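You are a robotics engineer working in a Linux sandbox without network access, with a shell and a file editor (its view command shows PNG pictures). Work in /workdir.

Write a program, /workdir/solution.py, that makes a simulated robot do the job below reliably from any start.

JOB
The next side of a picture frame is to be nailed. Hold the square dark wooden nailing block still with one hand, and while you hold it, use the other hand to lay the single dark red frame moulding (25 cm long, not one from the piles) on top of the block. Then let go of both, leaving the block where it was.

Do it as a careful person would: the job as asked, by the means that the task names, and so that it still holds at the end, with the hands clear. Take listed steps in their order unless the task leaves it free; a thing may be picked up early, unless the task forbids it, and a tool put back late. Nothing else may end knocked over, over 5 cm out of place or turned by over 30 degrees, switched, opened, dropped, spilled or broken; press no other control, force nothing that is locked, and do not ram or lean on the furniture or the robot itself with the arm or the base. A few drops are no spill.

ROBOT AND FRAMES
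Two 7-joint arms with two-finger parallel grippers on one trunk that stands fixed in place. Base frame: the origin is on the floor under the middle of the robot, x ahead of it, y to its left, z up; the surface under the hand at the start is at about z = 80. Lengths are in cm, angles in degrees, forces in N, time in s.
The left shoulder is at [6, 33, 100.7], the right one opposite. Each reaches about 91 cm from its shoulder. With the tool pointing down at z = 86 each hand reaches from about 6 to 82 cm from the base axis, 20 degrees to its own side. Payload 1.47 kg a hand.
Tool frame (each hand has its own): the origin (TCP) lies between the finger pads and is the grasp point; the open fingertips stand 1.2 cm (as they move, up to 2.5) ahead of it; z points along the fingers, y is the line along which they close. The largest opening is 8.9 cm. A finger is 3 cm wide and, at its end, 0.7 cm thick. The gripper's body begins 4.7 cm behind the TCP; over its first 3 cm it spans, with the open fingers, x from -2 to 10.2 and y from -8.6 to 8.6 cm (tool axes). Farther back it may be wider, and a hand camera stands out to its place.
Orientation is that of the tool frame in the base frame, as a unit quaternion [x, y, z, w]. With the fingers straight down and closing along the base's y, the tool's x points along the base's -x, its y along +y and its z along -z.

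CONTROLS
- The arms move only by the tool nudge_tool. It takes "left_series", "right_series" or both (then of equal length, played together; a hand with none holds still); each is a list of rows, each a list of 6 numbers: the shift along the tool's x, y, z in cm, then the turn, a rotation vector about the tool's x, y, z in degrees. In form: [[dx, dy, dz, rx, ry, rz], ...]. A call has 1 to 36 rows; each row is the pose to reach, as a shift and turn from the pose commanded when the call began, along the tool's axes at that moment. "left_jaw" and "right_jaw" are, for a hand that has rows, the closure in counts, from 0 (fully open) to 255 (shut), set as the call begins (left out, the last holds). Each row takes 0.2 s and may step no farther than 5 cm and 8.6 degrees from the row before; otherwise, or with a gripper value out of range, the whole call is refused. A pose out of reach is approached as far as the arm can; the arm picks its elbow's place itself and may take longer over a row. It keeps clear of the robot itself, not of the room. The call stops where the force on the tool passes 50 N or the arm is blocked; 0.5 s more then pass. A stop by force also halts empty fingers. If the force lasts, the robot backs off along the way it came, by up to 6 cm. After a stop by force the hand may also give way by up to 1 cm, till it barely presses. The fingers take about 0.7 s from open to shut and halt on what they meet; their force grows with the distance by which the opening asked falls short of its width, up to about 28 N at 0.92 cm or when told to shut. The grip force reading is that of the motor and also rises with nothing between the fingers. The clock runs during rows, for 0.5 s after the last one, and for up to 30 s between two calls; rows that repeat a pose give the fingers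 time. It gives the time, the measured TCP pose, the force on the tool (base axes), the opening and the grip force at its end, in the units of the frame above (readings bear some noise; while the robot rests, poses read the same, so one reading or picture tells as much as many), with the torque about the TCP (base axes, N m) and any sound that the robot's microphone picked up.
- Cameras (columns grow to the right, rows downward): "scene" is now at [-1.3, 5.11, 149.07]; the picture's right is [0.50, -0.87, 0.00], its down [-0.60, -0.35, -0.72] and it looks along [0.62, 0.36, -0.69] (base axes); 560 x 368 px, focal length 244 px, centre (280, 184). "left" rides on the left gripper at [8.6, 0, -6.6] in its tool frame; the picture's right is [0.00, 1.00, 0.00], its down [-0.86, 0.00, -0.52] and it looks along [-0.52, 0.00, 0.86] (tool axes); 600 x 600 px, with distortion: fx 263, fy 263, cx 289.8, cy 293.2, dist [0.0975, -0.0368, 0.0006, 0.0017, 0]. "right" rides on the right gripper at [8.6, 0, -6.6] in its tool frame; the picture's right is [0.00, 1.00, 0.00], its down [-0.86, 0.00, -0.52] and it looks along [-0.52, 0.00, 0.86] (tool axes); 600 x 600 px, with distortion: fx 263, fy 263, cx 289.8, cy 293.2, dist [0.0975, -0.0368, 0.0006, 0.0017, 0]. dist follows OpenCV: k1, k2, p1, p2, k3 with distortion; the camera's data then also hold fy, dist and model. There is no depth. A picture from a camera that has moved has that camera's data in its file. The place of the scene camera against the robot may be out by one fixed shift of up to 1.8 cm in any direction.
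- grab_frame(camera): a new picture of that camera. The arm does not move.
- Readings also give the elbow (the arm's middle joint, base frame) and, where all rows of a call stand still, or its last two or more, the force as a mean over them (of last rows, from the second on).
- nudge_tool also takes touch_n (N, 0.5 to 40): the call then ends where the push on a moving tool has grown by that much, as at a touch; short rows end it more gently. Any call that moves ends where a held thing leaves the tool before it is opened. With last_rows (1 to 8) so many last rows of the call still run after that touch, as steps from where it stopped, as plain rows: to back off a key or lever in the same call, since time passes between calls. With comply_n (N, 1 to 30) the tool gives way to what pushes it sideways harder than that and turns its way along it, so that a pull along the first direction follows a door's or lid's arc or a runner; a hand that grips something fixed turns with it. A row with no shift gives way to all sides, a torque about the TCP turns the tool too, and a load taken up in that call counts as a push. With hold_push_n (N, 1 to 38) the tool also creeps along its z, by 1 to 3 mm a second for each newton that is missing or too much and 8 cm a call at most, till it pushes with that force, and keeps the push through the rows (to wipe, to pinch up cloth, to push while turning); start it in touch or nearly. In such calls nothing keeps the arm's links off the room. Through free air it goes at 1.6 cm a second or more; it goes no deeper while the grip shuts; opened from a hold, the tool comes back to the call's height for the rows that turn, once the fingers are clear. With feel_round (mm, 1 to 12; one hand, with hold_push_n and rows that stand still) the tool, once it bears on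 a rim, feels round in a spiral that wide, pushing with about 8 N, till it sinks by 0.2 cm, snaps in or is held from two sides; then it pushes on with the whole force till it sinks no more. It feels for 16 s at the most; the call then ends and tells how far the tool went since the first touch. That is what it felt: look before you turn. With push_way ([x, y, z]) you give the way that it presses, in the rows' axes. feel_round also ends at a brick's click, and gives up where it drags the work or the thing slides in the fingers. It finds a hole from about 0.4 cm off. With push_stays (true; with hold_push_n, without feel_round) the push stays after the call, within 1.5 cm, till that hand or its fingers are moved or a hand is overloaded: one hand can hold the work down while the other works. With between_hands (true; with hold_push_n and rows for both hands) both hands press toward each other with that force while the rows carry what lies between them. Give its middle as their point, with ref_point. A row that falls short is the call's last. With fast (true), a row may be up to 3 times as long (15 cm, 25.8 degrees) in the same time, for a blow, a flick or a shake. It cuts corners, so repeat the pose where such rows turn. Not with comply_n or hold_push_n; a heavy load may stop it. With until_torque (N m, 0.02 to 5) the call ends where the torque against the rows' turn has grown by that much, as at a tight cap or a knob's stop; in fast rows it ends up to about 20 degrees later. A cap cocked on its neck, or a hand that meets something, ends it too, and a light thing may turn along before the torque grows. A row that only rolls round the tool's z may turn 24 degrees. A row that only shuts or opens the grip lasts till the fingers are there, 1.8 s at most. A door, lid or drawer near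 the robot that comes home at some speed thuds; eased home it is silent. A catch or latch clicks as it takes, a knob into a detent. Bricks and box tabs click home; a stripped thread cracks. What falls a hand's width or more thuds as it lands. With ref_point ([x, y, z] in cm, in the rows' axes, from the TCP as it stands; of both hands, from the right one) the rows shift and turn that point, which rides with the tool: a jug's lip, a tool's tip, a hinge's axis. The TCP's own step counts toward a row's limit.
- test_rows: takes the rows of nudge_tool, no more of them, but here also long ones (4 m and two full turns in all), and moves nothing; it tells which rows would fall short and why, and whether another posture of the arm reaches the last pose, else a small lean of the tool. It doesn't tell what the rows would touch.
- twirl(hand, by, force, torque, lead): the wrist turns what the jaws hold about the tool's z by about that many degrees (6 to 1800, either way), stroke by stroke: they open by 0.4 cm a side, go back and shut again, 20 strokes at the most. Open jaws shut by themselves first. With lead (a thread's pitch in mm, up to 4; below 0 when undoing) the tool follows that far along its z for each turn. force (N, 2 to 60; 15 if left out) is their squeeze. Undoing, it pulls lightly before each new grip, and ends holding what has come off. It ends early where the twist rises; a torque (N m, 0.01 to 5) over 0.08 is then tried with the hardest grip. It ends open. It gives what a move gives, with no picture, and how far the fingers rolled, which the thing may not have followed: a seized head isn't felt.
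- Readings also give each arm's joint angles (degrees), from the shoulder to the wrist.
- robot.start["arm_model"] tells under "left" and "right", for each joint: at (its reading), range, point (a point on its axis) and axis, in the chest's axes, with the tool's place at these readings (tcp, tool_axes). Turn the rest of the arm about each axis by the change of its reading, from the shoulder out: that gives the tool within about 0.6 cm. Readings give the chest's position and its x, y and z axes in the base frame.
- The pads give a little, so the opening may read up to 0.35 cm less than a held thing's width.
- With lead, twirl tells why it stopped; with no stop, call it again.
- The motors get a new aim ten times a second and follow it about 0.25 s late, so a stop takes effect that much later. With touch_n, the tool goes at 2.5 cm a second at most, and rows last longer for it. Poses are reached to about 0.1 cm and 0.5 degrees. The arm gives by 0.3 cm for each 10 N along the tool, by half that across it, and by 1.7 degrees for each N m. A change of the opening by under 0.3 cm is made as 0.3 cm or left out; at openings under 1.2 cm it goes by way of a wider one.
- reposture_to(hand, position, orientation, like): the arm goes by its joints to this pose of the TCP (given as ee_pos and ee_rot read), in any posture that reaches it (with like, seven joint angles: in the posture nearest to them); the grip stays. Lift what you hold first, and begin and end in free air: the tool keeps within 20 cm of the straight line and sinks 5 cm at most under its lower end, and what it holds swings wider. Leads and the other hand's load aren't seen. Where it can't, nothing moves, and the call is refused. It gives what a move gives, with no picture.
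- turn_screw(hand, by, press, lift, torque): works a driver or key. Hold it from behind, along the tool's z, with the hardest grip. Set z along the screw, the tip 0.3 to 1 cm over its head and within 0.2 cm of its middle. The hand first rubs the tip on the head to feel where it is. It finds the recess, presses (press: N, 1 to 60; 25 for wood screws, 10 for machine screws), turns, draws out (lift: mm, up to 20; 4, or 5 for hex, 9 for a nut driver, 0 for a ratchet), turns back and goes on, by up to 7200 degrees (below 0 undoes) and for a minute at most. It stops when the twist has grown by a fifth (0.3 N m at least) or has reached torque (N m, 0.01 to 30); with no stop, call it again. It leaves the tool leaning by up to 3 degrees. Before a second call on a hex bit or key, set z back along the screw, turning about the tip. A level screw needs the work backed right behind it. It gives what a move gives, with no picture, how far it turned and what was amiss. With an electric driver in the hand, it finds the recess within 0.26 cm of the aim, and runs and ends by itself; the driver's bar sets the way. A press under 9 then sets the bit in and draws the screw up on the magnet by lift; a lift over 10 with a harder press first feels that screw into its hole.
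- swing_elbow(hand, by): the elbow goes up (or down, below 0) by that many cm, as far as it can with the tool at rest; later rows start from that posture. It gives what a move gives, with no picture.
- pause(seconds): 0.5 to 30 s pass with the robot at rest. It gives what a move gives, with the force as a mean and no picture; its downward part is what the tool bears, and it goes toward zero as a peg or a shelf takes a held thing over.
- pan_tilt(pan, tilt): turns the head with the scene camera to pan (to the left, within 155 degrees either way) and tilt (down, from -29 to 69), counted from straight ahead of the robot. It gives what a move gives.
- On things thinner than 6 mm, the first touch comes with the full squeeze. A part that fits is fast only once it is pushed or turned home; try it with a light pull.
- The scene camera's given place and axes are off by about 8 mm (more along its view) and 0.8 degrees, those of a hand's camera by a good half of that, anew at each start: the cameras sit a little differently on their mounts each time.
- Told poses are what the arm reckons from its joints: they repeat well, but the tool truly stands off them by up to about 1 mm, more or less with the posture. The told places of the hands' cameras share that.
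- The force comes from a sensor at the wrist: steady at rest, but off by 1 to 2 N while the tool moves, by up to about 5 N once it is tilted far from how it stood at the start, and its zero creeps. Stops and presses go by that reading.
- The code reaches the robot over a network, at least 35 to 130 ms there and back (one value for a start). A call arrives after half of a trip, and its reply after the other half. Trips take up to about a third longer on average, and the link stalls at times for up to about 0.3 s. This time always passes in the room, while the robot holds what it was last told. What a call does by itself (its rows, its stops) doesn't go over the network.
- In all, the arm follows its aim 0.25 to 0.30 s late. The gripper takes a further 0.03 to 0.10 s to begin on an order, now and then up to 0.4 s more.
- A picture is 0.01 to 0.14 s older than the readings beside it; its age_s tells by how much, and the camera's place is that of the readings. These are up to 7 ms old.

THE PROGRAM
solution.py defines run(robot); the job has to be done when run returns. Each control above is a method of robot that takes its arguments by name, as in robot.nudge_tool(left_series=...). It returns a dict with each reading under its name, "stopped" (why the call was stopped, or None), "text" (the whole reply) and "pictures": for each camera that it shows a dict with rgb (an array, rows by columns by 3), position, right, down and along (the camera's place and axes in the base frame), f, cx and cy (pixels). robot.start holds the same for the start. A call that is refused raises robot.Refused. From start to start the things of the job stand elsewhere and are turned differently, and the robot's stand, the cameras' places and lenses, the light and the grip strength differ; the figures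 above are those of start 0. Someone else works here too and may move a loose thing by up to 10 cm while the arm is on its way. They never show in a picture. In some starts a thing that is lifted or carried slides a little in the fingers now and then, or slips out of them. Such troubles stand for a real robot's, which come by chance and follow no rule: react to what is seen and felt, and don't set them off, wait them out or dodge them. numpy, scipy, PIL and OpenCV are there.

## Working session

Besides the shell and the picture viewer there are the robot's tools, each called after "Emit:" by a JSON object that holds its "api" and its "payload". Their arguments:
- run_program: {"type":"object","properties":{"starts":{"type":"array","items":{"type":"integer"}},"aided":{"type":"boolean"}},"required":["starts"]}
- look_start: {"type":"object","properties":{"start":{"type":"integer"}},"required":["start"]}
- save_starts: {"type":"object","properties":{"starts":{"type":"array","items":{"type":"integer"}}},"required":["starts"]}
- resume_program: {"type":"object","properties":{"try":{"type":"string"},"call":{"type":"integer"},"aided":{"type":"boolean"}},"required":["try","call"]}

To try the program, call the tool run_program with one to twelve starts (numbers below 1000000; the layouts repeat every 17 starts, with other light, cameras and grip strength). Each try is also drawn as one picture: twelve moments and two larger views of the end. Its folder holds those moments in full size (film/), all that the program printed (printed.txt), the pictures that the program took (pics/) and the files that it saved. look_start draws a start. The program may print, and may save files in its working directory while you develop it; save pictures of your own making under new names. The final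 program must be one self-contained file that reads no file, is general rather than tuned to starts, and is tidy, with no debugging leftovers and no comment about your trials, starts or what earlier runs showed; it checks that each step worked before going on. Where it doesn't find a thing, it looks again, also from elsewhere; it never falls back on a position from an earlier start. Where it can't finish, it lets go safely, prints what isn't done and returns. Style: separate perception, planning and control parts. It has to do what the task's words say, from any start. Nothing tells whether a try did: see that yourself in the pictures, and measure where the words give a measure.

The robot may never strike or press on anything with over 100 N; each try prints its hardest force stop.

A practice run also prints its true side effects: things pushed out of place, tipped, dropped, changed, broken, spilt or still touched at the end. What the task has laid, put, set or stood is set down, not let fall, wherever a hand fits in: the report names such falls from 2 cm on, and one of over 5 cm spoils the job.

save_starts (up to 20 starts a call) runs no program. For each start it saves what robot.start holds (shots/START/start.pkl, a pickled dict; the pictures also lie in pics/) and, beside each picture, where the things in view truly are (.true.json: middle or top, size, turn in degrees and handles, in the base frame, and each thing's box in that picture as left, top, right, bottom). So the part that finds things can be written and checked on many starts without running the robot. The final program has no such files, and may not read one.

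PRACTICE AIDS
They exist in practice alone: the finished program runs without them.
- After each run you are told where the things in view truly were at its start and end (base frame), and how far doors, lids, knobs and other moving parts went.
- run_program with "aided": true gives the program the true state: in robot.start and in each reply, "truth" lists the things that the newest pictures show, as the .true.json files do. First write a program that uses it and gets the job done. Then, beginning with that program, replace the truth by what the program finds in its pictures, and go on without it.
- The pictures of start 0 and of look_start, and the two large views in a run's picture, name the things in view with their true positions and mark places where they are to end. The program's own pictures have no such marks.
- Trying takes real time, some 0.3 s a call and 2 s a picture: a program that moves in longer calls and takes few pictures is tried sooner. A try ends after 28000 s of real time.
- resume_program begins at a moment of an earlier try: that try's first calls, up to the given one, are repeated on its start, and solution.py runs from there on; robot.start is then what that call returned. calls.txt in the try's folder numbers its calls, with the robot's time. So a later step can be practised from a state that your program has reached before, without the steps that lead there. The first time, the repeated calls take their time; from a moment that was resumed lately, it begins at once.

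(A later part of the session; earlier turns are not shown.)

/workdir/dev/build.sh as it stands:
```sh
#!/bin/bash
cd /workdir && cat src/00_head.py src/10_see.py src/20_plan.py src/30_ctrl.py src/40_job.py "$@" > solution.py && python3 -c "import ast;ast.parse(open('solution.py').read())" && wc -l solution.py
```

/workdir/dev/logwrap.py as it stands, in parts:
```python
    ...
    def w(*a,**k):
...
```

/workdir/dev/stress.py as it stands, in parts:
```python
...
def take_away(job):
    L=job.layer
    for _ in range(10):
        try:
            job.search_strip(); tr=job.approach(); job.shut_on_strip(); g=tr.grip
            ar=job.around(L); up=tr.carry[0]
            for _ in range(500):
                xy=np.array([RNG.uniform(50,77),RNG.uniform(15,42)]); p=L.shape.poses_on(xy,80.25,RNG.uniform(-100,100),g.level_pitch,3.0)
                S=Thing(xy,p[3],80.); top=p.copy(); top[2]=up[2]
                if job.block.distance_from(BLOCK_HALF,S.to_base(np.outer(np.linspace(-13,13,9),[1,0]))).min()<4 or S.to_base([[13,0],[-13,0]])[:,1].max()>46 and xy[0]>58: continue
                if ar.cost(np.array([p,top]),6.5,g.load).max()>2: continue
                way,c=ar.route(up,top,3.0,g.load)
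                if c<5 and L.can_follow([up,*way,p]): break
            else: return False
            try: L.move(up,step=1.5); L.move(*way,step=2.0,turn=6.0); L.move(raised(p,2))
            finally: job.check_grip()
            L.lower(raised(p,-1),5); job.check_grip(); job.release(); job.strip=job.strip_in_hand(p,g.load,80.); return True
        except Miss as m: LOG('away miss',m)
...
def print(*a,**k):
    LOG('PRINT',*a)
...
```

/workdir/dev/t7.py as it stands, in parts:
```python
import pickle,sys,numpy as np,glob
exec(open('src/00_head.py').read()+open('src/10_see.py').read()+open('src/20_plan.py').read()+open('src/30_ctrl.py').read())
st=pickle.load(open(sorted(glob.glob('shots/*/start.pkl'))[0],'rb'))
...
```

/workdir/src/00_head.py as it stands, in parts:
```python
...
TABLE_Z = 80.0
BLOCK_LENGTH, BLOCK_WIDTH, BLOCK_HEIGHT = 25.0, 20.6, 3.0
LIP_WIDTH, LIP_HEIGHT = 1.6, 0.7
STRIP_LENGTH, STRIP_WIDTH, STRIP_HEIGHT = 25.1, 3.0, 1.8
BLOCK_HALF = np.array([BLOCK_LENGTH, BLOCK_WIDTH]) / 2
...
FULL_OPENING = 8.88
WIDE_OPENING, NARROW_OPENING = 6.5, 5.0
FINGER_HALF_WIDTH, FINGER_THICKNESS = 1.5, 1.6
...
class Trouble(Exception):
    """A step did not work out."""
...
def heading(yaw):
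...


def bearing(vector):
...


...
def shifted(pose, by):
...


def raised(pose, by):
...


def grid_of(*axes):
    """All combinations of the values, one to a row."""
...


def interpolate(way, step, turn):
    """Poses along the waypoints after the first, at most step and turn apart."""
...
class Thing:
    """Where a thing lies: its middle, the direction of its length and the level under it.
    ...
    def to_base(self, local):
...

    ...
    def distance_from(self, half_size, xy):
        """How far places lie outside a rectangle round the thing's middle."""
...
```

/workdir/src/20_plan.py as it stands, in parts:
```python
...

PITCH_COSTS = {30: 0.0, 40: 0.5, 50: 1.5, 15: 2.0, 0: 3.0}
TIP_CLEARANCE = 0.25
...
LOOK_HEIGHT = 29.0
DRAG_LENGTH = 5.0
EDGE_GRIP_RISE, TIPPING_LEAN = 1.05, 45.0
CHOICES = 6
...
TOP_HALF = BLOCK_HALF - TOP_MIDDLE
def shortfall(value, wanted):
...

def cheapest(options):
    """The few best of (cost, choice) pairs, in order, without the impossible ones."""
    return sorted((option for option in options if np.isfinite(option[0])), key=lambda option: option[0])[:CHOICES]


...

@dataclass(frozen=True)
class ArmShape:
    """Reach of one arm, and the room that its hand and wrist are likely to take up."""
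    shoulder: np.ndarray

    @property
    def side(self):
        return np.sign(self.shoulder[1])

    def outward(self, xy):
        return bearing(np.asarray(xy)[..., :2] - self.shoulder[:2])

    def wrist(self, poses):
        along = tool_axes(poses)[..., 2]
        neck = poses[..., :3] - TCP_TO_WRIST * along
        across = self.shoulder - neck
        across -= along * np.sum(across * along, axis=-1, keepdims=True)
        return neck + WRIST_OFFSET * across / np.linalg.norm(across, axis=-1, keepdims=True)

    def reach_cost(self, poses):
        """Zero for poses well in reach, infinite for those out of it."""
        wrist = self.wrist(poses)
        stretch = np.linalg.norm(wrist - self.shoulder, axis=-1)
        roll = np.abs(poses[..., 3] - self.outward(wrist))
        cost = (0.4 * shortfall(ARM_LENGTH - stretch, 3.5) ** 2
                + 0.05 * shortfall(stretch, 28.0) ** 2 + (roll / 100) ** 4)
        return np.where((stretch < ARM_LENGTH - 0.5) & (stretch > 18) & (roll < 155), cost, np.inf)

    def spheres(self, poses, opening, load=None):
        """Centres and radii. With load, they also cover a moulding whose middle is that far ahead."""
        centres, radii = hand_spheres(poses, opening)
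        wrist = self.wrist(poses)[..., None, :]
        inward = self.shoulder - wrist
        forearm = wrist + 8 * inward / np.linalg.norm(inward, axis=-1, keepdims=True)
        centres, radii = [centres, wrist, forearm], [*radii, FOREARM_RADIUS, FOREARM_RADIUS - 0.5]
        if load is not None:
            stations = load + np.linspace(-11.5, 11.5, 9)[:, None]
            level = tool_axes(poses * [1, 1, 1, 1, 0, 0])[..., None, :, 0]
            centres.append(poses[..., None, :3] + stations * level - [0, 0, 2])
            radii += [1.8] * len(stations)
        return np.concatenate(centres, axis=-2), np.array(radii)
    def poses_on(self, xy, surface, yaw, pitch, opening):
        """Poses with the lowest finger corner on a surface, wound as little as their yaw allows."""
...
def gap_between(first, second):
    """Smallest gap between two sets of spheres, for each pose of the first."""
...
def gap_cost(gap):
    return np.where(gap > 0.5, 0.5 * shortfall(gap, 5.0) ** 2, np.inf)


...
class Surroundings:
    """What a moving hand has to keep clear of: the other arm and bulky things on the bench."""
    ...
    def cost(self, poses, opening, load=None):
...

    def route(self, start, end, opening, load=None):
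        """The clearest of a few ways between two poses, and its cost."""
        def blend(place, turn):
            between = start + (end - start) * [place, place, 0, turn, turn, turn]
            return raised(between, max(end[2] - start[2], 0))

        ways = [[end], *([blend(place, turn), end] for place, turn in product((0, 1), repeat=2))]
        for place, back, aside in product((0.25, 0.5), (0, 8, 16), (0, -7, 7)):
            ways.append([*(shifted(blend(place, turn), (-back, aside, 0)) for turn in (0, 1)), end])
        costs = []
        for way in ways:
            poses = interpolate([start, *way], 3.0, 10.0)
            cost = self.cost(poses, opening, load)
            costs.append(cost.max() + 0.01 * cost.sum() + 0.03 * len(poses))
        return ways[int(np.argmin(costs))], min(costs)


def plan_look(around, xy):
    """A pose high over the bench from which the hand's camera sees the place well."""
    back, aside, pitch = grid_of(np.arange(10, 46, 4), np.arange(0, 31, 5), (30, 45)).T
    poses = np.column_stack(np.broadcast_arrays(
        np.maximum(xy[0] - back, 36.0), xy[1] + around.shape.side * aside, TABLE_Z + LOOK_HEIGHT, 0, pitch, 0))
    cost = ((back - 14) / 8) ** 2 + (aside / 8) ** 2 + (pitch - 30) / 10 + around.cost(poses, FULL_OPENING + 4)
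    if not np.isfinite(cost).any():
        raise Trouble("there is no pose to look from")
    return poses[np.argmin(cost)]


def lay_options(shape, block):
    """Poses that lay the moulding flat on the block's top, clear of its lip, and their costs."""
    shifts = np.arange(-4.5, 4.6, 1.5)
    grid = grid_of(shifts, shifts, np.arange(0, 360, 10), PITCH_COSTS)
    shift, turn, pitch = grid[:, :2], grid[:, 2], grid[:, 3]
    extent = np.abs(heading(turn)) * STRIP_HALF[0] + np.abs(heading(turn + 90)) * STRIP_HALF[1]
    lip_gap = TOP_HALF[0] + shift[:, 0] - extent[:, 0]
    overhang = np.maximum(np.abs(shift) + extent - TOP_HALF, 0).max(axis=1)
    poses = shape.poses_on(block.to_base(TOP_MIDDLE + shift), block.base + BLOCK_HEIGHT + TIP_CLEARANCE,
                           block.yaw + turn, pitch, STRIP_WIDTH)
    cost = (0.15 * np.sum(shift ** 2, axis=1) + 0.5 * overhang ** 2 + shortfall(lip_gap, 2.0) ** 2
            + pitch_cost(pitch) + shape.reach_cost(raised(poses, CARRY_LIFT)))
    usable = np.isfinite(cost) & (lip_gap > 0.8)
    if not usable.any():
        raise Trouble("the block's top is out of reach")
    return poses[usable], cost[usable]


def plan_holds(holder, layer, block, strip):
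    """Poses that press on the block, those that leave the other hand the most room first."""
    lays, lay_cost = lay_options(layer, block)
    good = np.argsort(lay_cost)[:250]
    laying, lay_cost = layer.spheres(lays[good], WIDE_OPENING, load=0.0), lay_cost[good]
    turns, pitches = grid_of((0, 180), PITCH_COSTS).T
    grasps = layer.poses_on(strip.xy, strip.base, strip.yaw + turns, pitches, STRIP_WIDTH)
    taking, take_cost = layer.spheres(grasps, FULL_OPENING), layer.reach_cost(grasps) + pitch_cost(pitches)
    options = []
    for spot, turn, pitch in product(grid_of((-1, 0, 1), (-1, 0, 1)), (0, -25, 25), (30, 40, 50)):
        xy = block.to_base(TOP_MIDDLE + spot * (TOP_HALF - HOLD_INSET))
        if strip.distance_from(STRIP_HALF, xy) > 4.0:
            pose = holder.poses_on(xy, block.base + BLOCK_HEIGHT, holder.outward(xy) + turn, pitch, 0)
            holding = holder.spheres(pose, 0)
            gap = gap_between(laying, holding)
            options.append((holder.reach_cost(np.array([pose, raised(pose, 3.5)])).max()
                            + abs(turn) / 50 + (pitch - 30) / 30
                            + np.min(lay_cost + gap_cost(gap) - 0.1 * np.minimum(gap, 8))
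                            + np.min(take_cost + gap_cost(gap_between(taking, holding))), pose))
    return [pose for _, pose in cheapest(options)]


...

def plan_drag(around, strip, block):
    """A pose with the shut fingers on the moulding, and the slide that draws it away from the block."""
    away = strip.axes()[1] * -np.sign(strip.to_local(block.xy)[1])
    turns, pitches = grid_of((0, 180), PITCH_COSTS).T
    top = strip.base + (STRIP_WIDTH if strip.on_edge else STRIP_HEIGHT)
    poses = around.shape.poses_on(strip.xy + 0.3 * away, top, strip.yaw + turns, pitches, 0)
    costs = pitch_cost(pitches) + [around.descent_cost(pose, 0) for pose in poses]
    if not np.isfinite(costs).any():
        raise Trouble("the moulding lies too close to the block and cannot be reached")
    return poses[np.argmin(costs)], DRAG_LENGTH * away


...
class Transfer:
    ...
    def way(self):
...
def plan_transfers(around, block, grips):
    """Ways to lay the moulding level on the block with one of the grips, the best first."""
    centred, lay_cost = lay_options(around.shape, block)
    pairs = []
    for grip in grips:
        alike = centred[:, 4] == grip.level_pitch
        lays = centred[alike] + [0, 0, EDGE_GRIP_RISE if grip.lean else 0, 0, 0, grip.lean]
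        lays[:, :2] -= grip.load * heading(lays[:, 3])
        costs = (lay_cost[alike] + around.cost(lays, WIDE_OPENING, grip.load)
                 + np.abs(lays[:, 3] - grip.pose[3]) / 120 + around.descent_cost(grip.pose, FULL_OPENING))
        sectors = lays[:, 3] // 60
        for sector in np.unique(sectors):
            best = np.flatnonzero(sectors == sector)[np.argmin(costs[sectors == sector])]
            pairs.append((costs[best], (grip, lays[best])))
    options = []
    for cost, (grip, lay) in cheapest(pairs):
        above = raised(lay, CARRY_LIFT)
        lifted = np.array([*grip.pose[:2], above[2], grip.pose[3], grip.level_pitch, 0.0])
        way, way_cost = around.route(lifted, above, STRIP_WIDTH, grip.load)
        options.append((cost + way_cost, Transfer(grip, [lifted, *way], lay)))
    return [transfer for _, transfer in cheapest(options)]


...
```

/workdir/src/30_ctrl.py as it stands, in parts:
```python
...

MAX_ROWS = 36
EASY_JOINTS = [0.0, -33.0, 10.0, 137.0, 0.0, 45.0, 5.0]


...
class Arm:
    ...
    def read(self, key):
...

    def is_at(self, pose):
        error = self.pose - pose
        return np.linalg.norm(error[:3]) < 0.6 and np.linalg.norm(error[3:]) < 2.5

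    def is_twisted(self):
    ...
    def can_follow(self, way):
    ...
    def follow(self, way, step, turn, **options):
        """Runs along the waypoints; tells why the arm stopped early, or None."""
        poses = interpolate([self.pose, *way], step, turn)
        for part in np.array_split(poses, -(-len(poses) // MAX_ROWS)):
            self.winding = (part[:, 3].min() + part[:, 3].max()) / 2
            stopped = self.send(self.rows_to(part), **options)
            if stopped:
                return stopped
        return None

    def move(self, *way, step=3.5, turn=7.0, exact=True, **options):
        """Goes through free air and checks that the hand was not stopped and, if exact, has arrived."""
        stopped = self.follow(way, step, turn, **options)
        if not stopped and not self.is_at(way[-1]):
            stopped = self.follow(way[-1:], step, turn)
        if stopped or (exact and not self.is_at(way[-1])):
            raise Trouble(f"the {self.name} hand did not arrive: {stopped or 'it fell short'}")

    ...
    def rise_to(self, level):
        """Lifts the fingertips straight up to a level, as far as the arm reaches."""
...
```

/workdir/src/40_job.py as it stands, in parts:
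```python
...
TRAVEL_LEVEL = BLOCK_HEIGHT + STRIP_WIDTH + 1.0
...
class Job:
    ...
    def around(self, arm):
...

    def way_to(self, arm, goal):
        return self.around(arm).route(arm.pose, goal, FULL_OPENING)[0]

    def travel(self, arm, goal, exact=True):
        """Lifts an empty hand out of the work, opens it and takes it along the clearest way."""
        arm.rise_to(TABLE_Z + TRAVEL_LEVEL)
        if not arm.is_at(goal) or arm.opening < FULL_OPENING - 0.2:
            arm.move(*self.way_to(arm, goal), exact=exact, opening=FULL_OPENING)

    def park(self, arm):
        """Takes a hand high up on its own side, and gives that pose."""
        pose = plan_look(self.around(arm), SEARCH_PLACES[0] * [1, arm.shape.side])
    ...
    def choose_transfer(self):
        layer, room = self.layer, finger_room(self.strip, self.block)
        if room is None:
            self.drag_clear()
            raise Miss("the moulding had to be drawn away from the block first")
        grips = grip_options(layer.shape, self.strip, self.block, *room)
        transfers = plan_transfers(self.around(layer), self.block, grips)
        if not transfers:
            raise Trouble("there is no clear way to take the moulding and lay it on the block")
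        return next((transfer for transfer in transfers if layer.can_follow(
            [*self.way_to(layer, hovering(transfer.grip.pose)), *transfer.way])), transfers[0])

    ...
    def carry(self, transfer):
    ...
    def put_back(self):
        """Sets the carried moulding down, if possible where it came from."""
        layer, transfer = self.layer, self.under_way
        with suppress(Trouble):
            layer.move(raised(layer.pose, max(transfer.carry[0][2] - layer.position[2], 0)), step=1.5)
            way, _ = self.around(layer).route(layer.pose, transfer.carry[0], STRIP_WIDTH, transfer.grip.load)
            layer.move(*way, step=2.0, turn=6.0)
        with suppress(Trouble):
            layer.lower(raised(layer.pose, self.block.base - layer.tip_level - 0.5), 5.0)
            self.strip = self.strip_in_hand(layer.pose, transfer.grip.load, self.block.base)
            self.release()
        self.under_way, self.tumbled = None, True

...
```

View /workdir/dev/v.png

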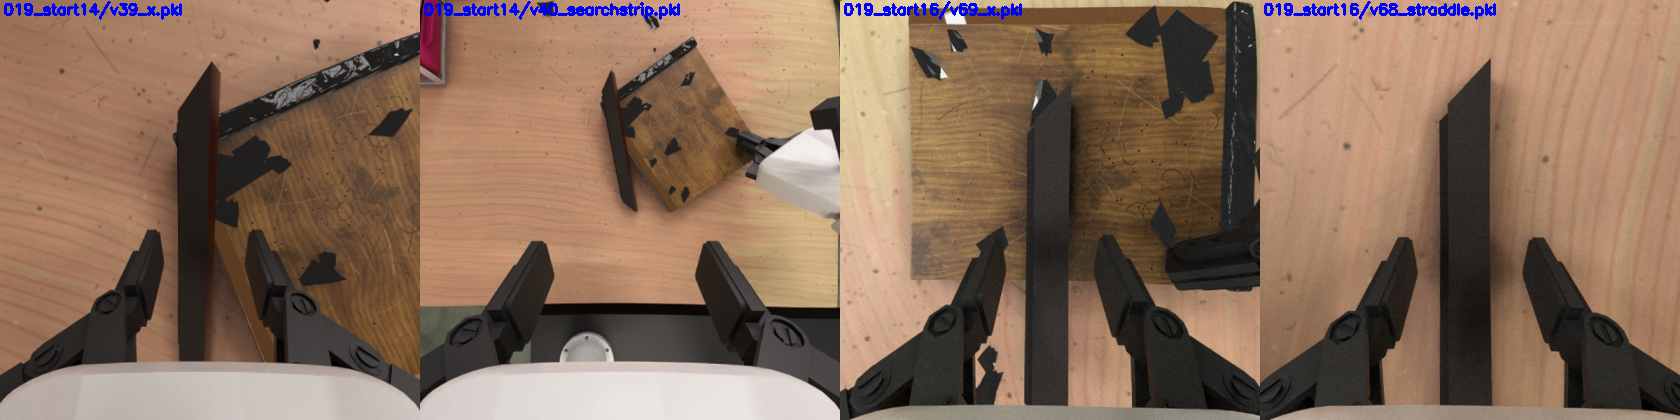

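```bash
cd /workdir && cat > dev/t9.py <<'EOF'
import pickle,sys,numpy as np,glob,time
exec(''.join(open(f'src/{n}.py').read() for n in('00_head','10_see','20_plan','30_ctrl')))
st=pickle.load(open(sorted(glob.glob('shots/*/start.pkl'))[0],'rb'))
r=pickle.load(open('runs/019_start16/v69_x.pkl','rb'))['read']
class L: readings=r; robot=type('R',(),{'start':st})
R,Lf=Arm(L,'right'),Arm(L,'left')
p=np.array([52.56, 1.77, 94.98, -65.23, 31.05, -0.75])
print('gap at the bump',gap_between(Lf.shape.spheres(p,8.88),R.spheres()))
ar=Surroundings(Lf.shape,R.spheres(),lambda c,r:np.full(c.shape[:-2],np.inf))
look=plan_look(ar,np.array([56.4,-1.0]))
s=np.array([56.42,-0.96,89.4,-106.2,30,0])
t=time.time(); way,c=ar.route(s,look,8.88); t=time.time()-t
ps=interpolate([s,*way],3,10)
print(look,np.round(way).tolist(),round(c,2),gap_between(Lf.shape.spheres(ps,8.88),R.spheres()).round(1),t)
B=Thing(np.array([57.0,13.3]),-146.,80.)
for S in (Thing(np.array([53.1,25.1]),-170.,82.2,-10.),Thing(np.array([55.2,25.4]),-174.,82.5,-11.),Thing(np.array([58.2,41.7]),-38.,80.),Thing(np.array([57.,13.]),-38.,83.)):
    print(S,finger_room(S,B))
EOF
echo before; python3 dev/t9.py
python3 - <<'EOF'
def sub(path, old, new):
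    s=open(path).read(); assert s.count(old)==1,(path,old,s.count(old)); open(path,'w').write(s.replace(old,new))
P='src/20_plan.py'
sub(P,'''PITCH_COSTS =''','''IMPOSSIBLE = 100.0
PITCH_COSTS =''')
sub(P,'''DRAG_LENGTH = 5.0
''','''SIDESTEP, DRAG_LENGTH = 6.0, 5.0
''')
sub(P,'''EDGE_GRIP_RISE, TIPPING_LEAN = 1.05, 45.0''','''FLAT_GRIP_RISE, EDGE_GRIP_RISE, TIPPING_LEAN = 0.75, 1.05, 45.0''')
sub(P,'''    return sorted((option for option in options if np.isfinite(option[0])), key=lambda option: option[0])[:CHOICES]''',
'''    return sorted((option for option in options if option[0] < IMPOSSIBLE), key=lambda option: option[0])[:CHOICES]''')
sub(P,'''"""Zero for poses well in reach, infinite for those out of it."""''','''"""Zero for poses well in reach, IMPOSSIBLE for those out of it."""''')
sub(P,'''(roll < 155), cost, np.inf)''','''(roll < 155), cost, IMPOSSIBLE)''')
sub(P,'''    return np.where(gap > 0.5, 0.5 * shortfall(gap, 5.0) ** 2, np.inf)''',
'''    return np.where(gap > 0.5, 0.5 * shortfall(gap, 5.0) ** 2, IMPOSSIBLE * (1.5 - gap))


def ways_between(start, end):
    """Lists of waypoints that rise, shift and turn in different orders, some with a detour."""
    def blend(place, turn):
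        between = start + (end - start) * [place, place, 0, turn, turn, turn]
        return raised(between, max(end[2] - start[2], 0))

    ways = [[end], *([blend(place, turn), end] for place, turn in product((0, 1), repeat=2))]
    for place, back, aside in product((0.25, 0.5), (0, 8, 16), (0, -7, 7)):
        ways.append([*(shifted(blend(place, turn), (-back, aside, 0)) for turn in (0, 1)), end])
    return ways''')
sub(P,'''        """The clearest of a few ways between two poses, and its cost."""
        def blend(place, turn):
            between = start + (end - start) * [place, place, 0, turn, turn, turn]
            return raised(between, max(end[2] - start[2], 0))

        ways = [[end], *([blend(place, turn), end] for place, turn in product((0, 1), repeat=2))]
        for place, back, aside in product((0.25, 0.5), (0, 8, 16), (0, -7, 7)):
            ways.append([*(shifted(blend(place, turn), (-back, aside, 0)) for turn in (0, 1)), end])
        costs = []
''','''        """The clearest way between two poses, if need be after a step away from the other hand, and its cost."""
        other_finger = self.other_arm[0][0]
        aside = shifted(start, (*(SIDESTEP * heading(bearing(start[:3] - other_finger))), 0))
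        ways = ways_between(start, end) + [[aside, *way] for way in ways_between(aside, end)]
        costs = []
''')
sub(P,'''    if not np.isfinite(cost).any():
        raise Trouble("there is no pose to look from")''','''    if cost.min() >= IMPOSSIBLE:
        raise Trouble("there is no pose to look from")''')
sub(P,'''usable = np.isfinite(cost) & (lip_gap > 0.8)''','''usable = (cost < IMPOSSIBLE) & (lip_gap > 0.8)''')
sub(P,'''gap_cost(gap) - 0.1 * np.minimum(gap, 8))''','''gap_cost(gap) + 0.1 * shortfall(gap, 8.0))''')
sub(P,'''    if not np.isfinite(costs).any():''','''    if costs.min() >= IMPOSSIBLE:''')
s=open(P).read()
a=s.index('@dataclass(frozen=True)\nclass Grip:'); b=s.index('def plan_drag(')
s=s[:a]+'''@dataclass(frozen=True)
class Grip:
    """A hold on the moulding, whose middle is load ahead of the fingers.

    The hand comes down with the given opening and grips higher than usual by rise. The moulding is
    level at level_pitch, and one that stands on edge tips onto its back when let go at the given lean.
    """
    pose: np.ndarray
    opening: float
    load: float
    rise: float
    level_pitch: float
    lean: float = 0.0


def ground_under(block, places):
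    """The highest level of bench, block or lip at any of the places."""
    lip = replace(block, xy=block.to_base([-TOP_HALF[0], 0.0]))
    over_block = block.distance_from(BLOCK_HALF, places).min() < 0.4
    over_lip = lip.distance_from(np.array([LIP_WIDTH, BLOCK_WIDTH]) / 2, places).min() < 0.4
    return block.base + BLOCK_HEIGHT * over_block + LIP_HEIGHT * over_lip


def finger_room(strip, block):
    """How far from its middle, how wide open and how much higher than usual to take the moulding.

    None if the block is in the way of the fingers all along it.
    """
    options = []
    for shift, opening in product(np.arange(-8, 9, 2), (WIDE_OPENING, NARROW_OPENING)):
        across = np.linspace(-1, 1, 9) * (opening / 2 + FINGER_THICKNESS)
        ground = ground_under(block, strip.to_base(grid_of(shift + np.linspace(-2.6, 2.6, 5), across)))
        rise = max(ground - strip.place(np.array([[shift, 0.0, 0.0]]))[0, 2], -0.65)
        if rise < FLAT_GRIP_RISE:
            options.append((max(rise, 0) + 0.08 * abs(shift) - 0.02 * opening, (shift, opening, rise)))
    return cheapest(options)[0][1] if options else None


def grip_options(shape, strip, shift, opening, rise):
    underside = strip.place(np.array([[shift, 0.0, 0.0]]))[0]
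    tips = underside[2] + rise + TIP_CLEARANCE
    return [Grip(shape.poses_on(underside[:2], tips, strip.yaw + turn, pitch + sense * strip.slope, STRIP_WIDTH),
                 opening, -sense * shift, rise, pitch)
            for pitch, (turn, sense) in product(PITCH_COSTS, ((0, 1), (180, -1)))]


def tipping_grip(grip, side):
    """A higher grip on a moulding on edge, which leaves room to lean it towards its back."""
    pose = raised(grip.pose, EDGE_GRIP_RISE - grip.rise)
    return replace(grip, pose=pose, rise=EDGE_GRIP_RISE, lean=side * TIPPING_LEAN)


'''+s[b:]
open(P,'w').write(s)
sub(P,'''[0, 0, EDGE_GRIP_RISE if grip.lean else 0, 0, 0, grip.lean]''','''[0, 0, max(grip.rise, 0), 0, 0, grip.lean]''')
sub('src/40_job.py','grip_options(layer.shape, self.strip, self.block, *room)','grip_options(layer.shape, self.strip, *room)')
EOF
echo after; python3 dev/t9.py; grep -n "isfinite\|np.inf" src/20_plan.py
```

```text
before
gap at the bump -1.7567756599577715
[ 42.4  -1.  109.    0.   30.    0. ] [[42.0, -1.0, 109.0, 0.0, 30.0, 0.0]] inf [-2.2 -3.3 -1.8 -0.6  0.3  1.7  1.9  2.7  4.2  6.1  7.4] 0.010858535766601562
(53.1, 25.1, 82.2) at -170 degrees None
(55.2, 25.4, 82.5) at -174 degrees None
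(58.2, 41.7, 80.0) at -38 degrees (0, 6.5)
(57.0, 13.0, 83.0) at -38 degrees (0.0, 6.5)
after
gap at the bump -1.7567756599577715
[ 42.4  -1.  109.    0.   30.    0. ] [[62.0, -2.0, 89.0, -106.0, 30.0, 0.0], [62.0, -2.0, 109.0, 0.0, 30.0, 0.0], [42.0, -1.0, 109.0, 0.0, 30.0, 0.0]] 6.42 [ 1.8  3.5  5.4  4.5  4.2  4.5  5.4  6.7  8.4 10.2 11.7 13.  14.5 15.2
 13.3 11.3  9.7  8.5  7.8  7.7  7.4] 0.02204155921936035
(53.1, 25.1, 82.2) at -170 degrees (np.int64(-4), 6.5, np.float64(0.10540728933227683))
(55.2, 25.4, 82.5) at -174 degrees (np.int64(-2), 6.5, np.float64(0.11838200924691478))
(58.2, 41.7, 80.0) at -38 degrees (np.int64(0), 6.5, np.float64(0.0))
(57.0, 13.0, 83.0) at -38 degrees (np.int64(0), 6.5, np.float64(0.0))
```

```bash
cd /workdir && dev/build.sh dev/logwrap.py dev/stress.py
```

```text
1402 solution.py
```

Emit:
{"api": "run_program", "payload": {"starts": [16,14,17,13], "aided": true}}

```text
start 16: the program ran to its end; ended at 610 s after 386 calls; force stops 1, the hardest at 54 N; side effects: none; picture: runs/020_start16/film.png
truly, at the start (base frame, cm): nailing block middle [52.5, -8.3, 81.8], turned 73.0 degrees; twenty-five centimetre red frame moulding middle [62.9, 34.1, 80.9], turned 177.0 degrees; nailing block top [53.3, -8.5, 83.0], turned 72.0 degrees
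truly, at the end (base frame, cm): nailing block middle [52.5, -8.3, 81.8], turned 73.0 degrees; twenty-five centimetre red frame moulding middle [52.0, -7.9, 83.9], turned 53.0 degrees; nailing block top [53.3, -8.5, 83.0], turned 72.0 degrees; drill speed switch middle [42.3, -48.7, 82.6], slid to 0.0 (shut 0.0, open 1.0); drill clutch ring middle [48.7, -51.8, 82.5], turned to -0.0 degrees (shut 0.0, open 288.0); drill chuck middle [52.0, -52.0, 82.4], turned to -0.0 degrees (shut 0.0, open 360.0); cordless drill middle [42.3, -56.0, 82.5], turned -3.0 degrees; drill trigger middle [44.8, -55.7, 82.5], slid to -0.0 (shut 0.0, open 0.8)
truly, parts that move: drill speed switch slides from 0 (shut) to 10 (open) mm: 0 at the start, 0 to 0 on the way, 0 at the end; drill clutch ring turns from 0 (shut) to 288 (open) degrees: -0 at the start, -0 to -0 on the way, -0 at the end; drill chuck turns from 0 (shut) to 360 (open) degrees: -0 at the start, -0 to -0 on the way, -0 at the end; drill trigger slides from 0 (shut) to 8 (open) mm: -0 at the start, -0 to -0 on the way, -0 at the end; red mini drawer slides from 0 (shut) to 88 (open) mm: 0 at the start, 0 to 0 on the way, 0 at the end; blue mini drawer slides from 0 (shut) to 88 (open) mm: -0 at the start, -0 to -0 on the way, -0 at the end; green mini drawer slides from 0 (shut) to 88 (open) mm: -0 at the start, -0 to -0 on the way, -0 at the end; pink mini drawer slides from 0 (shut) to 88 (open) mm: -0 at the start, -0 to -0 on the way, -0 at the end
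The block is at (52.2, -8.1, 80.0) at -16 degrees, at (62.4, 33.8, 80.0) at -2 degrees.
The right hand holds the block.
  the fingers met something on their way down.
  slipped out of the fingers.
  slipped out of the fingers.
  slipped out of the fingers.
0 RESULT loc=[1.8, -0.2] z=83.9 yaw=50 tilt=0 block=[52.5, -8.3],73.0
  drop loc=[9.6, 14.0] z=81.5 yaw=-24 tilt=90 block=[52.5, -8.3],73.0
The moulding stands on edge; it will be tipped onto its back.
  slipped out of the fingers.
The moulding stands on edge; it will be tipped onto its back.
1 RESULT loc=[4.0, 2.5] z=83.9 yaw=21 tilt=0 block=[52.5, -8.3],73.0
  slipped out of the fingers.
2 RESULT loc=[3.4, 0.5] z=83.9 yaw=-70 tilt=0 block=[52.5, -8.3],73.0
  drop loc=[0.8, 8.8] z=83.9 yaw=-90 tilt=0 block=[52.5, -8.3],73.0
TROUBLE the left hand did not arrive: stopped in row 10 (left hand): the force on the tool passed its limit at 54 N (the readings are from after the stop) (hand on the other arm); the commanded pose is now the measured one loc=[0.8, 8.8] z=83.9 yaw=-90 tilt=0 block=[52.5, -8.3],73.0
The block is at (52.4, -8.1, 80.0) at -16 degrees, at (55.9, 1.4, 83.0) at -108 degrees.
The right hand holds the block.
  slipped out of the fingers.
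3 RESULT loc=[-0.6, 0.2] z=83.9 yaw=70 tilt=0 block=[52.5, -8.3],73.0
Done: lies on the block at (51.6, -8.0, 83.0) at -126 degrees.

start 14: the program ran to its end; ended at 376 s after 243 calls; force stops 0; side effects: none; picture: runs/020_start14/film.png
truly, at the start (base frame, cm): nailing block middle [57.2, 13.4, 81.8], turned -56.0 degrees; twenty-five centimetre red frame moulding middle [58.5, 41.7, 80.9], turned 142.0 degrees; nailing block top [56.5, 13.0, 83.0], turned -57.0 degrees
truly, at the end (base frame, cm): nailing block middle [57.2, 13.4, 81.8], turned -56.0 degrees; twenty-five centimetre red frame moulding middle [57.6, 13.7, 83.9], turned 153.0 degrees; nailing block top [56.5, 13.0, 83.0], turned -57.0 degrees; drill speed switch middle [42.3, -38.7, 82.6], slid to 0.0 (shut 0.0, open 1.0); drill chuck middle [52.0, -42.0, 82.4], turned to -0.0 degrees (shut 0.0, open 360.0); drill clutch ring middle [48.7, -41.8, 82.5], turned to -0.0 degrees (shut 0.0, open 288.0); cordless drill middle [42.3, -46.0, 82.5], turned -3.0 degrees; drill trigger middle [44.8, -45.8, 82.5], slid to -0.0 (shut 0.0, open 0.8); black spacer strip middle [59.9, -48.8, 80.3], turned -161.0 degrees; black spacer strip middle [58.1, -50.5, 80.3], turned -161.0 degrees; black spacer strip middle [56.6, -52.1, 80.3], turned -161.0 degrees; black spacer strip middle [56.1, -53.3, 80.3], turned -161.0 degrees; front battery catch middle [44.2, -55.2, 82.5], turned to -0.0 degrees (shut 0.0, open 10.0); drill battery middle [41.4, -54.9, 82.5], turned -3.0 degrees; charcoal picture frame middle [29.4, -47.4, 82.7], turned -92.0 degrees; rear battery catch middle [38.5, -54.9, 82.6], turned to -0.0 degrees (shut 0.0, open 10.0)
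truly, parts that move: drill speed switch slides from 0 (shut) to 10 (open) mm: 0 at the start, 0 to 0 on the way, 0 at the end; drill clutch ring turns from 0 (shut) to 288 (open) degrees: -0 at the start, -0 to -0 on the way, -0 at the end; drill chuck turns from 0 (shut) to 360 (open) degrees: -0 at the start, -0 to -0 on the way, -0 at the end; drill trigger slides from 0 (shut) to 8 (open) mm: -0 at the start, -0 to -0 on the way, -0 at the end; rear battery catch turns from 0 (shut) to 10 (open) degrees: -0 at the start, -0 to -0 on the way, -0 at the end; front battery catch turns from 0 (shut) to 10 (open) degrees: -0 at the start, -0 to -0 on the way, -0 at the end; red mini drawer slides from 0 (shut) to 88 (open) mm: 0 at the start, 0 to 0 on the way, 0 at the end; blue mini drawer slides from 0 (shut) to 88 (open) mm: -0 at the start, -0 to -0 on the way, -0 at the end
The block is at (56.8, 13.4, 80.0) at -146 degrees, at (58.1, 41.7, 80.0) at -38 degrees.
The right hand holds the block.
  is not between the fingers.
  slipped out of the fingers.
0 RESULT loc=[-0.6, 0.0] z=83.9 yaw=-61 tilt=0 block=[57.2, 13.4],-56.0
  slipped out of the fingers.
1 RESULT loc=[-0.6, 0.2] z=83.9 yaw=-61 tilt=0 block=[57.2, 13.4],-56.0
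  slipped out of the fingers.
2 RESULT loc=[-0.5, -0.0] z=83.9 yaw=-61 tilt=0 block=[57.2, 13.4],-56.0
  drop loc=[-20.3, -12.0] z=80.9 yaw=-10 tilt=0 block=[57.2, 13.4],-56.0
3 RESULT loc=[-0.5, -0.0] z=83.9 yaw=-61 tilt=0 block=[57.2, 13.4],-56.0
Done: lies on the block at (57.2, 13.7, 83.0) at -28 degrees.

start 17: the program ran to its end; ended at 386 s after 248 calls; force stops 0; side effects: none; picture: runs/020_start17/film.png
truly, at the start (base frame, cm): nailing block middle [55.5, 0.4, 81.8], turned 89.0 degrees; twenty-five centimetre red frame moulding middle [54.0, 37.9, 80.9], turned -87.0 degrees; nailing block top [56.3, 0.4, 83.0], turned 88.0 degrees; drill speed switch middle [42.3, -43.7, 82.6], slid to 0.0 (shut 0.0, open 1.0); drill clutch ring middle [48.7, -46.8, 82.5], turned to -0.0 degrees (shut 0.0, open 288.0); drill chuck middle [52.0, -47.0, 82.4], turned to -0.0 degrees (shut 0.0, open 360.0); cordless drill middle [42.3, -51.0, 82.5], turned -3.0 degrees
truly, at the end (base frame, cm): nailing block middle [55.5, 0.4, 81.8], turned 89.0 degrees; twenty-five centimetre red frame moulding middle [56.1, 0.5, 83.9], turned -52.0 degrees; nailing block top [56.3, 0.4, 83.0], turned 88.0 degrees; drill speed switch middle [42.3, -43.7, 82.6], slid to 0.0 (shut 0.0, open 1.0); drill clutch ring middle [48.7, -46.8, 82.5], turned to -0.0 degrees (shut 0.0, open 288.0); drill chuck middle [52.0, -47.0, 82.4], turned to -0.0 degrees (shut 0.0, open 360.0); cordless drill middle [42.3, -51.0, 82.5], turned -3.0 degrees; drill trigger middle [44.8, -50.7, 82.5], slid to -0.0 (shut 0.0, open 0.8); black spacer strip middle [59.9, -53.8, 80.3], turned -161.0 degrees; charcoal picture frame middle [29.4, -52.4, 82.7], turned -92.0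 degrees; black spacer strip middle [58.2, -55.5, 80.3], turned -161.0 degrees; black picture frame middle [29.2, -52.2, 80.9], turned -90.0 degrees; black spacer strip middle [56.6, -57.0, 80.3], turned -161.0 degrees; front battery catch middle [44.2, -60.2, 82.5], turned to -0.0 degrees (shut 0.0, open 10.0); drill battery middle [41.4, -59.9, 82.5], turned -3.0 degrees; black spacer strip middle [56.1, -58.3, 80.3], turned -161.0 degrees
truly, parts that move: drill speed switch slides from 0 (shut) to 10 (open) mm: 0 at the start, 0 to 0 on the way, 0 at the end; drill clutch ring turns from 0 (shut) to 288 (open) degrees: -0 at the start, -0 to -0 on the way, -0 at the end; drill chuck turns from 0 (shut) to 360 (open) degrees: -0 at the start, -0 to -0 on the way, -0 at the end; drill trigger slides from 0 (shut) to 8 (open) mm: -0 at the start, -0 to -0 on the way, -0 at the end; front battery catch turns from 0 (shut) to 10 (open) degrees: -0 at the start, -0 to -0 on the way, -0 at the end; red mini drawer slides from 0 (shut) to 88 (open) mm: 0 at the start, 0 to 0 on the way, 0 at the end; blue mini drawer slides from 0 (shut) to 88 (open) mm: -0 at the start, -0 to -0 on the way, -0 at the end; green mini drawer slides from 0 (shut) to 88 (open) mm: -0 at the start, -0 to -0 on the way, -0 at the end
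The block is at (55.1, 0.7, 80.0) at -2 degrees, at (54.1, 38.5, 80.0) at 94 degrees.
The right hand holds the block.
  drop loc=[0.8, 18.5] z=82.5 yaw=-62 tilt=12 block=[55.5, 0.4],89.0
0 RESULT loc=[2.0, 1.7] z=83.9 yaw=-41 tilt=0 block=[55.5, 0.4],89.0
  drop loc=[4.3, 13.8] z=82.5 yaw=-20 tilt=22 block=[55.5, 0.4],89.0
  is not between the fingers.
1 RESULT loc=[2.2, 1.6] z=83.9 yaw=-41 tilt=0 block=[55.5, 0.4],89.0
  drop loc=[4.6, 15.2] z=81.5 yaw=-14 tilt=90 block=[55.5, 0.4],89.0
The moulding stands on edge; it will be tipped onto its back.
2 RESULT loc=[-0.4, -0.2] z=83.9 yaw=-50 tilt=0 block=[55.5, 0.4],89.0
  drop loc=[3.2, 14.3] z=80.9 yaw=-13 tilt=0 block=[55.5, 0.4],89.0
3 RESULT loc=[0.6, 0.1] z=83.9 yaw=-51 tilt=0 block=[55.5, 0.4],89.0
Done: lies on the block at (56.2, 0.8, 83.0) at 128 degrees.

start 13: the program ran to its end; ended at 367 s after 225 calls; force stops 0; side effects: none; picture: runs/020_start13/film.png
truly, at the start (base frame, cm): nailing block middle [66.8, -2.2, 81.8], turned 97.0 degrees; twenty-five centimetre red frame moulding middle [64.6, 24.7, 80.9], turned 124.0 degrees; nailing block top [67.6, -2.1, 83.0], turned 96.0 degrees; drill speed switch middle [42.3, -43.7, 82.6], slid to 0.0 (shut 0.0, open 1.0)
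truly, at the end (base frame, cm): nailing block middle [66.8, -2.2, 81.8], turned 97.0 degrees; twenty-five centimetre red frame moulding middle [69.4, -0.2, 83.9], turned 147.0 degrees; nailing block top [67.6, -2.1, 83.0], turned 96.0 degrees; drill speed switch middle [42.3, -43.7, 82.6], slid to 0.0 (shut 0.0, open 1.0); drill clutch ring middle [48.7, -46.8, 82.5], turned to -0.0 degrees (shut 0.0, open 288.0); drill chuck middle [52.0, -47.0, 82.4], turned to -0.0 degrees (shut 0.0, open 360.0); cordless drill middle [42.3, -51.0, 82.5], turned -3.0 degrees; drill trigger middle [44.8, -50.7, 82.5], slid to -0.0 (shut 0.0, open 0.8); black spacer strip middle [59.9, -53.8, 80.3], turned -161.0 degrees; charcoal picture frame middle [29.4, -52.4, 82.7], turned -92.0 degrees; black spacer strip middle [58.2, -55.5, 80.3], turned -161.0 degrees; black picture frame middle [29.2, -52.2, 80.9], turned -90.0 degrees; black spacer strip middle [56.6, -57.0, 80.3], turned -161.0 degrees; front battery catch middle [44.2, -60.2, 82.5], turned to -0.0 degrees (shut 0.0, open 10.0); drill battery middle [41.4, -59.9, 82.5], turned -3.0 degrees; black spacer strip middle [56.1, -58.3, 80.3], turned -161.0 degrees
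truly, parts that move: drill speed switch slides from 0 (shut) to 10 (open) mm: 0 at the start, 0 to 0 on the way, 0 at the end; drill clutch ring turns from 0 (shut) to 288 (open) degrees: -0 at the start, -0 to -0 on the way, -0 at the end; drill chuck turns from 0 (shut) to 360 (open) degrees: -0 at the start, -0 to -0 on the way, -0 at the end; drill trigger slides from 0 (shut) to 8 (open) mm: -0 at the start, -0 to -0 on the way, -0 at the end; rear battery catch turns from 0 (shut) to 10 (open) degrees: -0 at the start, -0 to -0 on the way, -0 at the end; front battery catch turns from 0 (shut) to 10 (open) degrees: -0 at the start, -0 to -0 on the way, -0 at the end; red mini drawer slides from 0 (shut) to 88 (open) mm: 0 at the start, 0 to 0 on the way, 0 at the end; blue mini drawer slides from 0 (shut) to 88 (open) mm: -0 at the start, -0 to -0 on the way, -0 at the end
The block is at (67.1, -2.1, 80.0) at 7 degrees, at (64.5, 24.7, 80.0) at -56 degrees.
The right hand holds the block.
  drop loc=[2.5, 19.6] z=80.9 yaw=-46 tilt=0 block=[66.8, -2.2],97.0
0 RESULT loc=[2.7, 1.8] z=83.9 yaw=-40 tilt=0 block=[66.8, -2.2],97.0
  drop loc=[3.3, 14.8] z=80.9 yaw=-19 tilt=0 block=[66.8, -2.2],97.0
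1 RESULT loc=[2.8, 0.1] z=83.9 yaw=-50 tilt=0 block=[66.8, -2.2],97.0
  drop loc=[6.2, 15.2] z=80.9 yaw=-4 tilt=0 block=[66.8, -2.2],97.0
2 RESULT loc=[2.9, -0.1] z=83.9 yaw=-50 tilt=0 block=[66.8, -2.2],97.0
  drop loc=[-5.2, 18.6] z=80.9 yaw=23 tilt=0 block=[66.8, -2.2],97.0
3 RESULT loc=[2.8, 1.7] z=83.9 yaw=-40 tilt=0 block=[66.8, -2.2],97.0
Done: lies on the block at (69.2, -0.4, 83.0) at -34 degrees.
```

```bash
cd /workdir && n=$(grep -n "TROUBLE" runs/020_start16/log.txt | head -1 | cut -d: -f1); sed -n "$((n-14)),$((n+1))p" runs/020_start16/log.txt | cut -c1-420; grep choose_hold runs/020_start16/log.txt; grep -n "other arm" runs/020_start16/calls.txt | cut -c1-300 | head
```

```text
   send left 9 None {'touch_n': 4.0} -> None [55.36, 29.52, 83.09, 46.33, 39.78, 0.1] w 6.55 F [0.8, -0.7, -1.0] [-1.0, -0.9, 12.2]
PIC 72 straddle left t 496.7 [55.4, 29.5, 83.1, 46.3, 39.8, 0.1] J [-95, -35, 108, 140, -18, 12, 85] ('nailing', [52.5, -8.3, 81.8], 73.0, 0) ('twenty-', [55.8, 29.9, 80.9], -134.0, 0)
  find_strip (56.0, 29.8, 80.0) at 47 degrees s=0.86 slope=0 edge=False 0.45s
   send left 4 0 {} -> None [55.38, 29.54, 83.13, 46.33, 39.78, 0.1] w 2.99 F [0.6, -0.7, -1.0] [-1.2, -1.1, 12.0]
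   send left 4 2.49 {} -> None [55.37, 29.53, 83.13, 46.33, 39.78, 0.1] w 2.99 F [0.6, -0.7, -0.7] [-0.9, -0.8, 12.0]
  take ([55.4, 29.5, 83.1, 46.5, 40.0, 0.0], 6.5, np.int64(0), [[55.4, 29.5, 87.9, 46.5, 40.0, 0.0], [57.0, 35.3, 87.9, 46.5, 40.0, 0.0], [56.7, 17.1, 87.9, 46.5, 40.0, 0.0], [56.7, 17.1, 87.9, -106.5, 40.0, 0.0], [55.9, -9.2, 87.9, -106.5, 40.0, 0.0]], [55.9, -9.2, 86.1, -106.5, 40.0, 0.0]) 0.00s
   send left 4 5.5 {} -> None [55.98, 0.23, 87.92, -106.39, 40.18, -0.19] w 5.48 F [0.0, 0.3, 0.7] [-0.9, -1.1, 12.3]
PIC 73 x left t 513.2 [56.0, 0.2, 87.9, -106.4, 40.2, -0.2] J [-156, -76, 144, 26, -106, -89, 79] ('nailing', [52.5, -8.3, 81.8], 73.0, 0) ('twenty-', [55.8, -0.1, 83.9], 73.0, 0)
DROPPED loc=[0.8, 8.8] z=83.9 yaw=-90 tilt=0 block=[52.5, -8.3],73.0
   send left 4 6.48 {} -> None [55.97, 0.22, 87.93, -106.44, 40.21, -0.04] w 6.47 F [0.1, 0.5, 0.7] [-1.2, -1.2, 12.3]
PRINT Trying again: dropped.
   TEXT ['left hand out of reach, approached as far as the arm can: row 1 (row 1: the arm is stretched; short by 0.8 cm and 0.0 degrees)']
   TEXT ['left hand out of reach, approached as far as the arm can: row 1 (row 1: the arm is stretched; short by 3.0 cm and 0.0 degrees)']
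   send left 16 None {} -> stopped in row 10 (left hand): the force on the tool passed its limit at 54 N (the readings are from after the stop) (hand on the other arm); the commanded pose is now the measured one [49.63, 2.52, 97.21, -50.91, 34.89, -2.63] w 8.35 F [-0.6, -0.5, 0.4] [-0.4, -1.9, -1.6]
PRINT TROUBLE the left hand did not arrive: stopped in row 10 (left hand): the force on the tool passed its limit at 54 N (the readings are from after the stop) (hand on the other arm); the commanded pose is now the measured one loc=[0.8, 8.8] z=83.9 yaw=-90 tilt=0 block=[52.5, -8.3],73.0
PIC 74 survey right t 526.0 [48.0, -26.0, 108.9, 0.4, 29.9, -0.0] J [16, -32, -4, 138, -11, 46, 18] ('nailing', [52.5, -8.3, 81.8], 73.0, 0) ('twenty-', [55.8, -0.1, 83.9], 73.0, 0)
  choose_hold [46.7  1.1 85.7 14.9 50.   0. ] 0.21s
  choose_hold [ 59.4 -17.8  85.7  40.8  50.    0. ] 0.18s
```

```bash
cd /workdir && python3 - <<'EOF'
def sub(path, old, new):
    s=open(path).read(); assert s.count(old)==1,(path,old,s.count(old)); open(path,'w').write(s.replace(old,new))
P='src/20_plan.py'
s=open(P).read()
a=s.index('    def route(self'); b=s.index('def plan_look(')
s=s[:a]+'''    def way_cost(self, way, opening, load):
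        cost = self.cost(interpolate(way, 3.0, 10.0), opening, load)
        return cost.max() + 0.01 * cost.sum() + 0.03 * len(cost)

    def routes(self, start, end, opening, load=None):
        """(cost, waypoints) pairs between two poses, the clearest first.

        Some begin with a step away from the other hand, or towards the arm's own side.
        """
        other_finger = self.other_arm[0][0]
        steps = SIDESTEP * heading(np.array([bearing(start[:3] - other_finger), 90 * self.shape.side]))
        options = []
        for lead in ([start], *([start, shifted(start, (*step, 0))] for step in steps)):
            ways = [lead + way for way in ways_between(lead[-1], end)]
            options += ranked((self.way_cost(way, opening, load), way[1:]) for way in ways)[:3]
        return ranked(options)


'''+s[b:]
open(P,'w').write(s)
sub(P,'''def cheapest(options):
    """The few best of (cost, choice) pairs, in order, without the impossible ones."""
    return sorted((option for option in options if option[0] < IMPOSSIBLE), key=lambda option: option[0])[:CHOICES]
''','''def ranked(options):
    """(cost, choice) pairs, the best first."""
    return sorted(options, key=lambda option: option[0])


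def cheapest(options):
    """The few best of (cost, choice) pairs, in order, without the impossible ones."""
    return [option for option in ranked(options) if option[0] < IMPOSSIBLE][:CHOICES]
''')
sub(P,'''way, way_cost = around.route(lifted, above, STRIP_WIDTH, grip.load)''','''way_cost, way = around.routes(lifted, above, STRIP_WIDTH, grip.load)[0]''')
sub(P,'return cheapest(options)[0][1] if options else None','return ranked(options)[0][1] if options else None')
sub(P,'SIDESTEP, DRAG_LENGTH = 6.0, 5.0','SIDESTEP, DRAG_LENGTH = 7.0, 5.0')
J='src/40_job.py'
sub(J,'''    def way_to(self, arm, goal):
        return self.around(arm).route(arm.pose, goal, FULL_OPENING)[0]

    def travel(self, arm, goal, exact=True):
        """Lifts an empty hand out of the work, opens it and takes it along the clearest way."""
        arm.rise_to(TABLE_Z + TRAVEL_LEVEL)
        if not arm.is_at(goal) or arm.opening < FULL_OPENING - 0.2:
            arm.move(*self.way_to(arm, goal), exact=exact, opening=FULL_OPENING)
''','''    def way_to(self, arm, goal):
        """The clearest way for an open hand that its arm can follow, or else the clearest of all."""
        routes = self.around(arm).routes(arm.pose, goal, FULL_OPENING)
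        return next((way for _, way in cheapest(routes) if arm.can_follow(way)), routes[0][1])

    def travel(self, arm, goal, exact=True):
        """Lifts an empty hand out of the work, opens it and takes it to the goal."""
        arm.rise_to(TABLE_Z + TRAVEL_LEVEL)
        if not arm.is_at(goal) or arm.opening < FULL_OPENING - 0.2:
            arm.move(*self.way_to(arm, goal), exact=exact, opening=FULL_OPENING)
''')
sub(J,'''way, _ = self.around(layer).route(layer.pose, transfer.carry[0], STRIP_WIDTH, transfer.grip.load)''','''_, way = self.around(layer).routes(layer.pose, transfer.carry[0], STRIP_WIDTH, transfer.grip.load)[0]''')
C='src/30_ctrl.py'
sub(C,'''    def is_at(self, pose):
        error = self.pose - pose
        return np.linalg.norm(error[:3]) < 0.6 and np.linalg.norm(error[3:]) < 2.5
''','''    def is_at(self, pose, distance=0.6, turn=2.5):
        error = self.pose - pose
        return np.linalg.norm(error[:3]) < distance and np.linalg.norm(error[3:]) < turn
''')
sub(C,'''        """Runs along the waypoints; tells why the arm stopped early, or None."""''','''        """Runs along the waypoints as far as they are in reach; tells why the arm was stopped, or None."""''')
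sub(C,'''            if stopped:
                return stopped
        return None
''','''            if stopped or not self.is_at(part[-1], *NEARLY):
                return stopped
        return None
''')
sub(C,'''        if not stopped and not self.is_at(way[-1]):
''','''        if not stopped and not self.is_at(way[-1]) and self.is_at(way[-1], *NEARLY):
''')
sub(C,'''MAX_ROWS = 36
''','''MAX_ROWS = 36
NEARLY = 2.5, 8.0
''')
sub('dev/stress.py','way,c=ar.route(up,top,3.0,g.load)','c,way=ar.routes(up,top,3.0,g.load)[0]')
sub('dev/t9.py','way,c=ar.route(s,look,8.88)','c,way=ar.routes(s,look,8.88)[0]; print([(round(c,1),np.round(w[0][:3]).tolist()) for c,w in ar.routes(s,look,8.88)])')
EOF
python3 dev/t9.py; grep -n "\.route(" src/*.py; dev/build.sh dev/logwrap.py dev/stress.py; awk 'length>120{print FILENAME": "FNR": "length}' src/*.py
```

```text
gap at the bump -1.7567756599577715
[(np.float64(5.5), [63.0, -2.0, 89.0]), (np.float64(5.7), [63.0, -2.0, 89.0]), (np.float64(5.7), [63.0, -2.0, 89.0]), (np.float64(7.4), [56.0, 6.0, 89.0]), (np.float64(7.5), [56.0, 6.0, 89.0]), (np.float64(7.6), [56.0, 6.0, 89.0]), (np.float64(149.1), [56.0, -1.0, 109.0]), (np.float64(209.7), [53.0, 6.0, 109.0]), (np.float64(232.3), [53.0, -1.0, 109.0])]
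[ 42.4  -1.  109.    0.   30.    0. ] [[63.0, -2.0, 89.0, -106.0, 30.0, 0.0], [63.0, -2.0, 109.0, 0.0, 30.0, 0.0], [42.0, -1.0, 109.0, 0.0, 30.0, 0.0]] 5.52 [ 2.1  4.1  6.3  5.5  5.1  5.4  6.2  7.5  9.1 10.9 12.3 13.6 14.9 15.6
 13.9 11.8 10.   8.6  7.8  7.7  7.4] 0.06477594375610352
(53.1, 25.1, 82.2) at -170 degrees (np.int64(-4), 6.5, np.float64(0.10540728933227683))
(55.2, 25.4, 82.5) at -174 degrees (np.int64(-2), 6.5, np.float64(0.11838200924691478))
(58.2, 41.7, 80.0) at -38 degrees (np.int64(0), 6.5, np.float64(0.0))
(57.0, 13.0, 83.0) at -38 degrees (np.int64(0), 6.5, np.float64(0.0))
1415 solution.py
```

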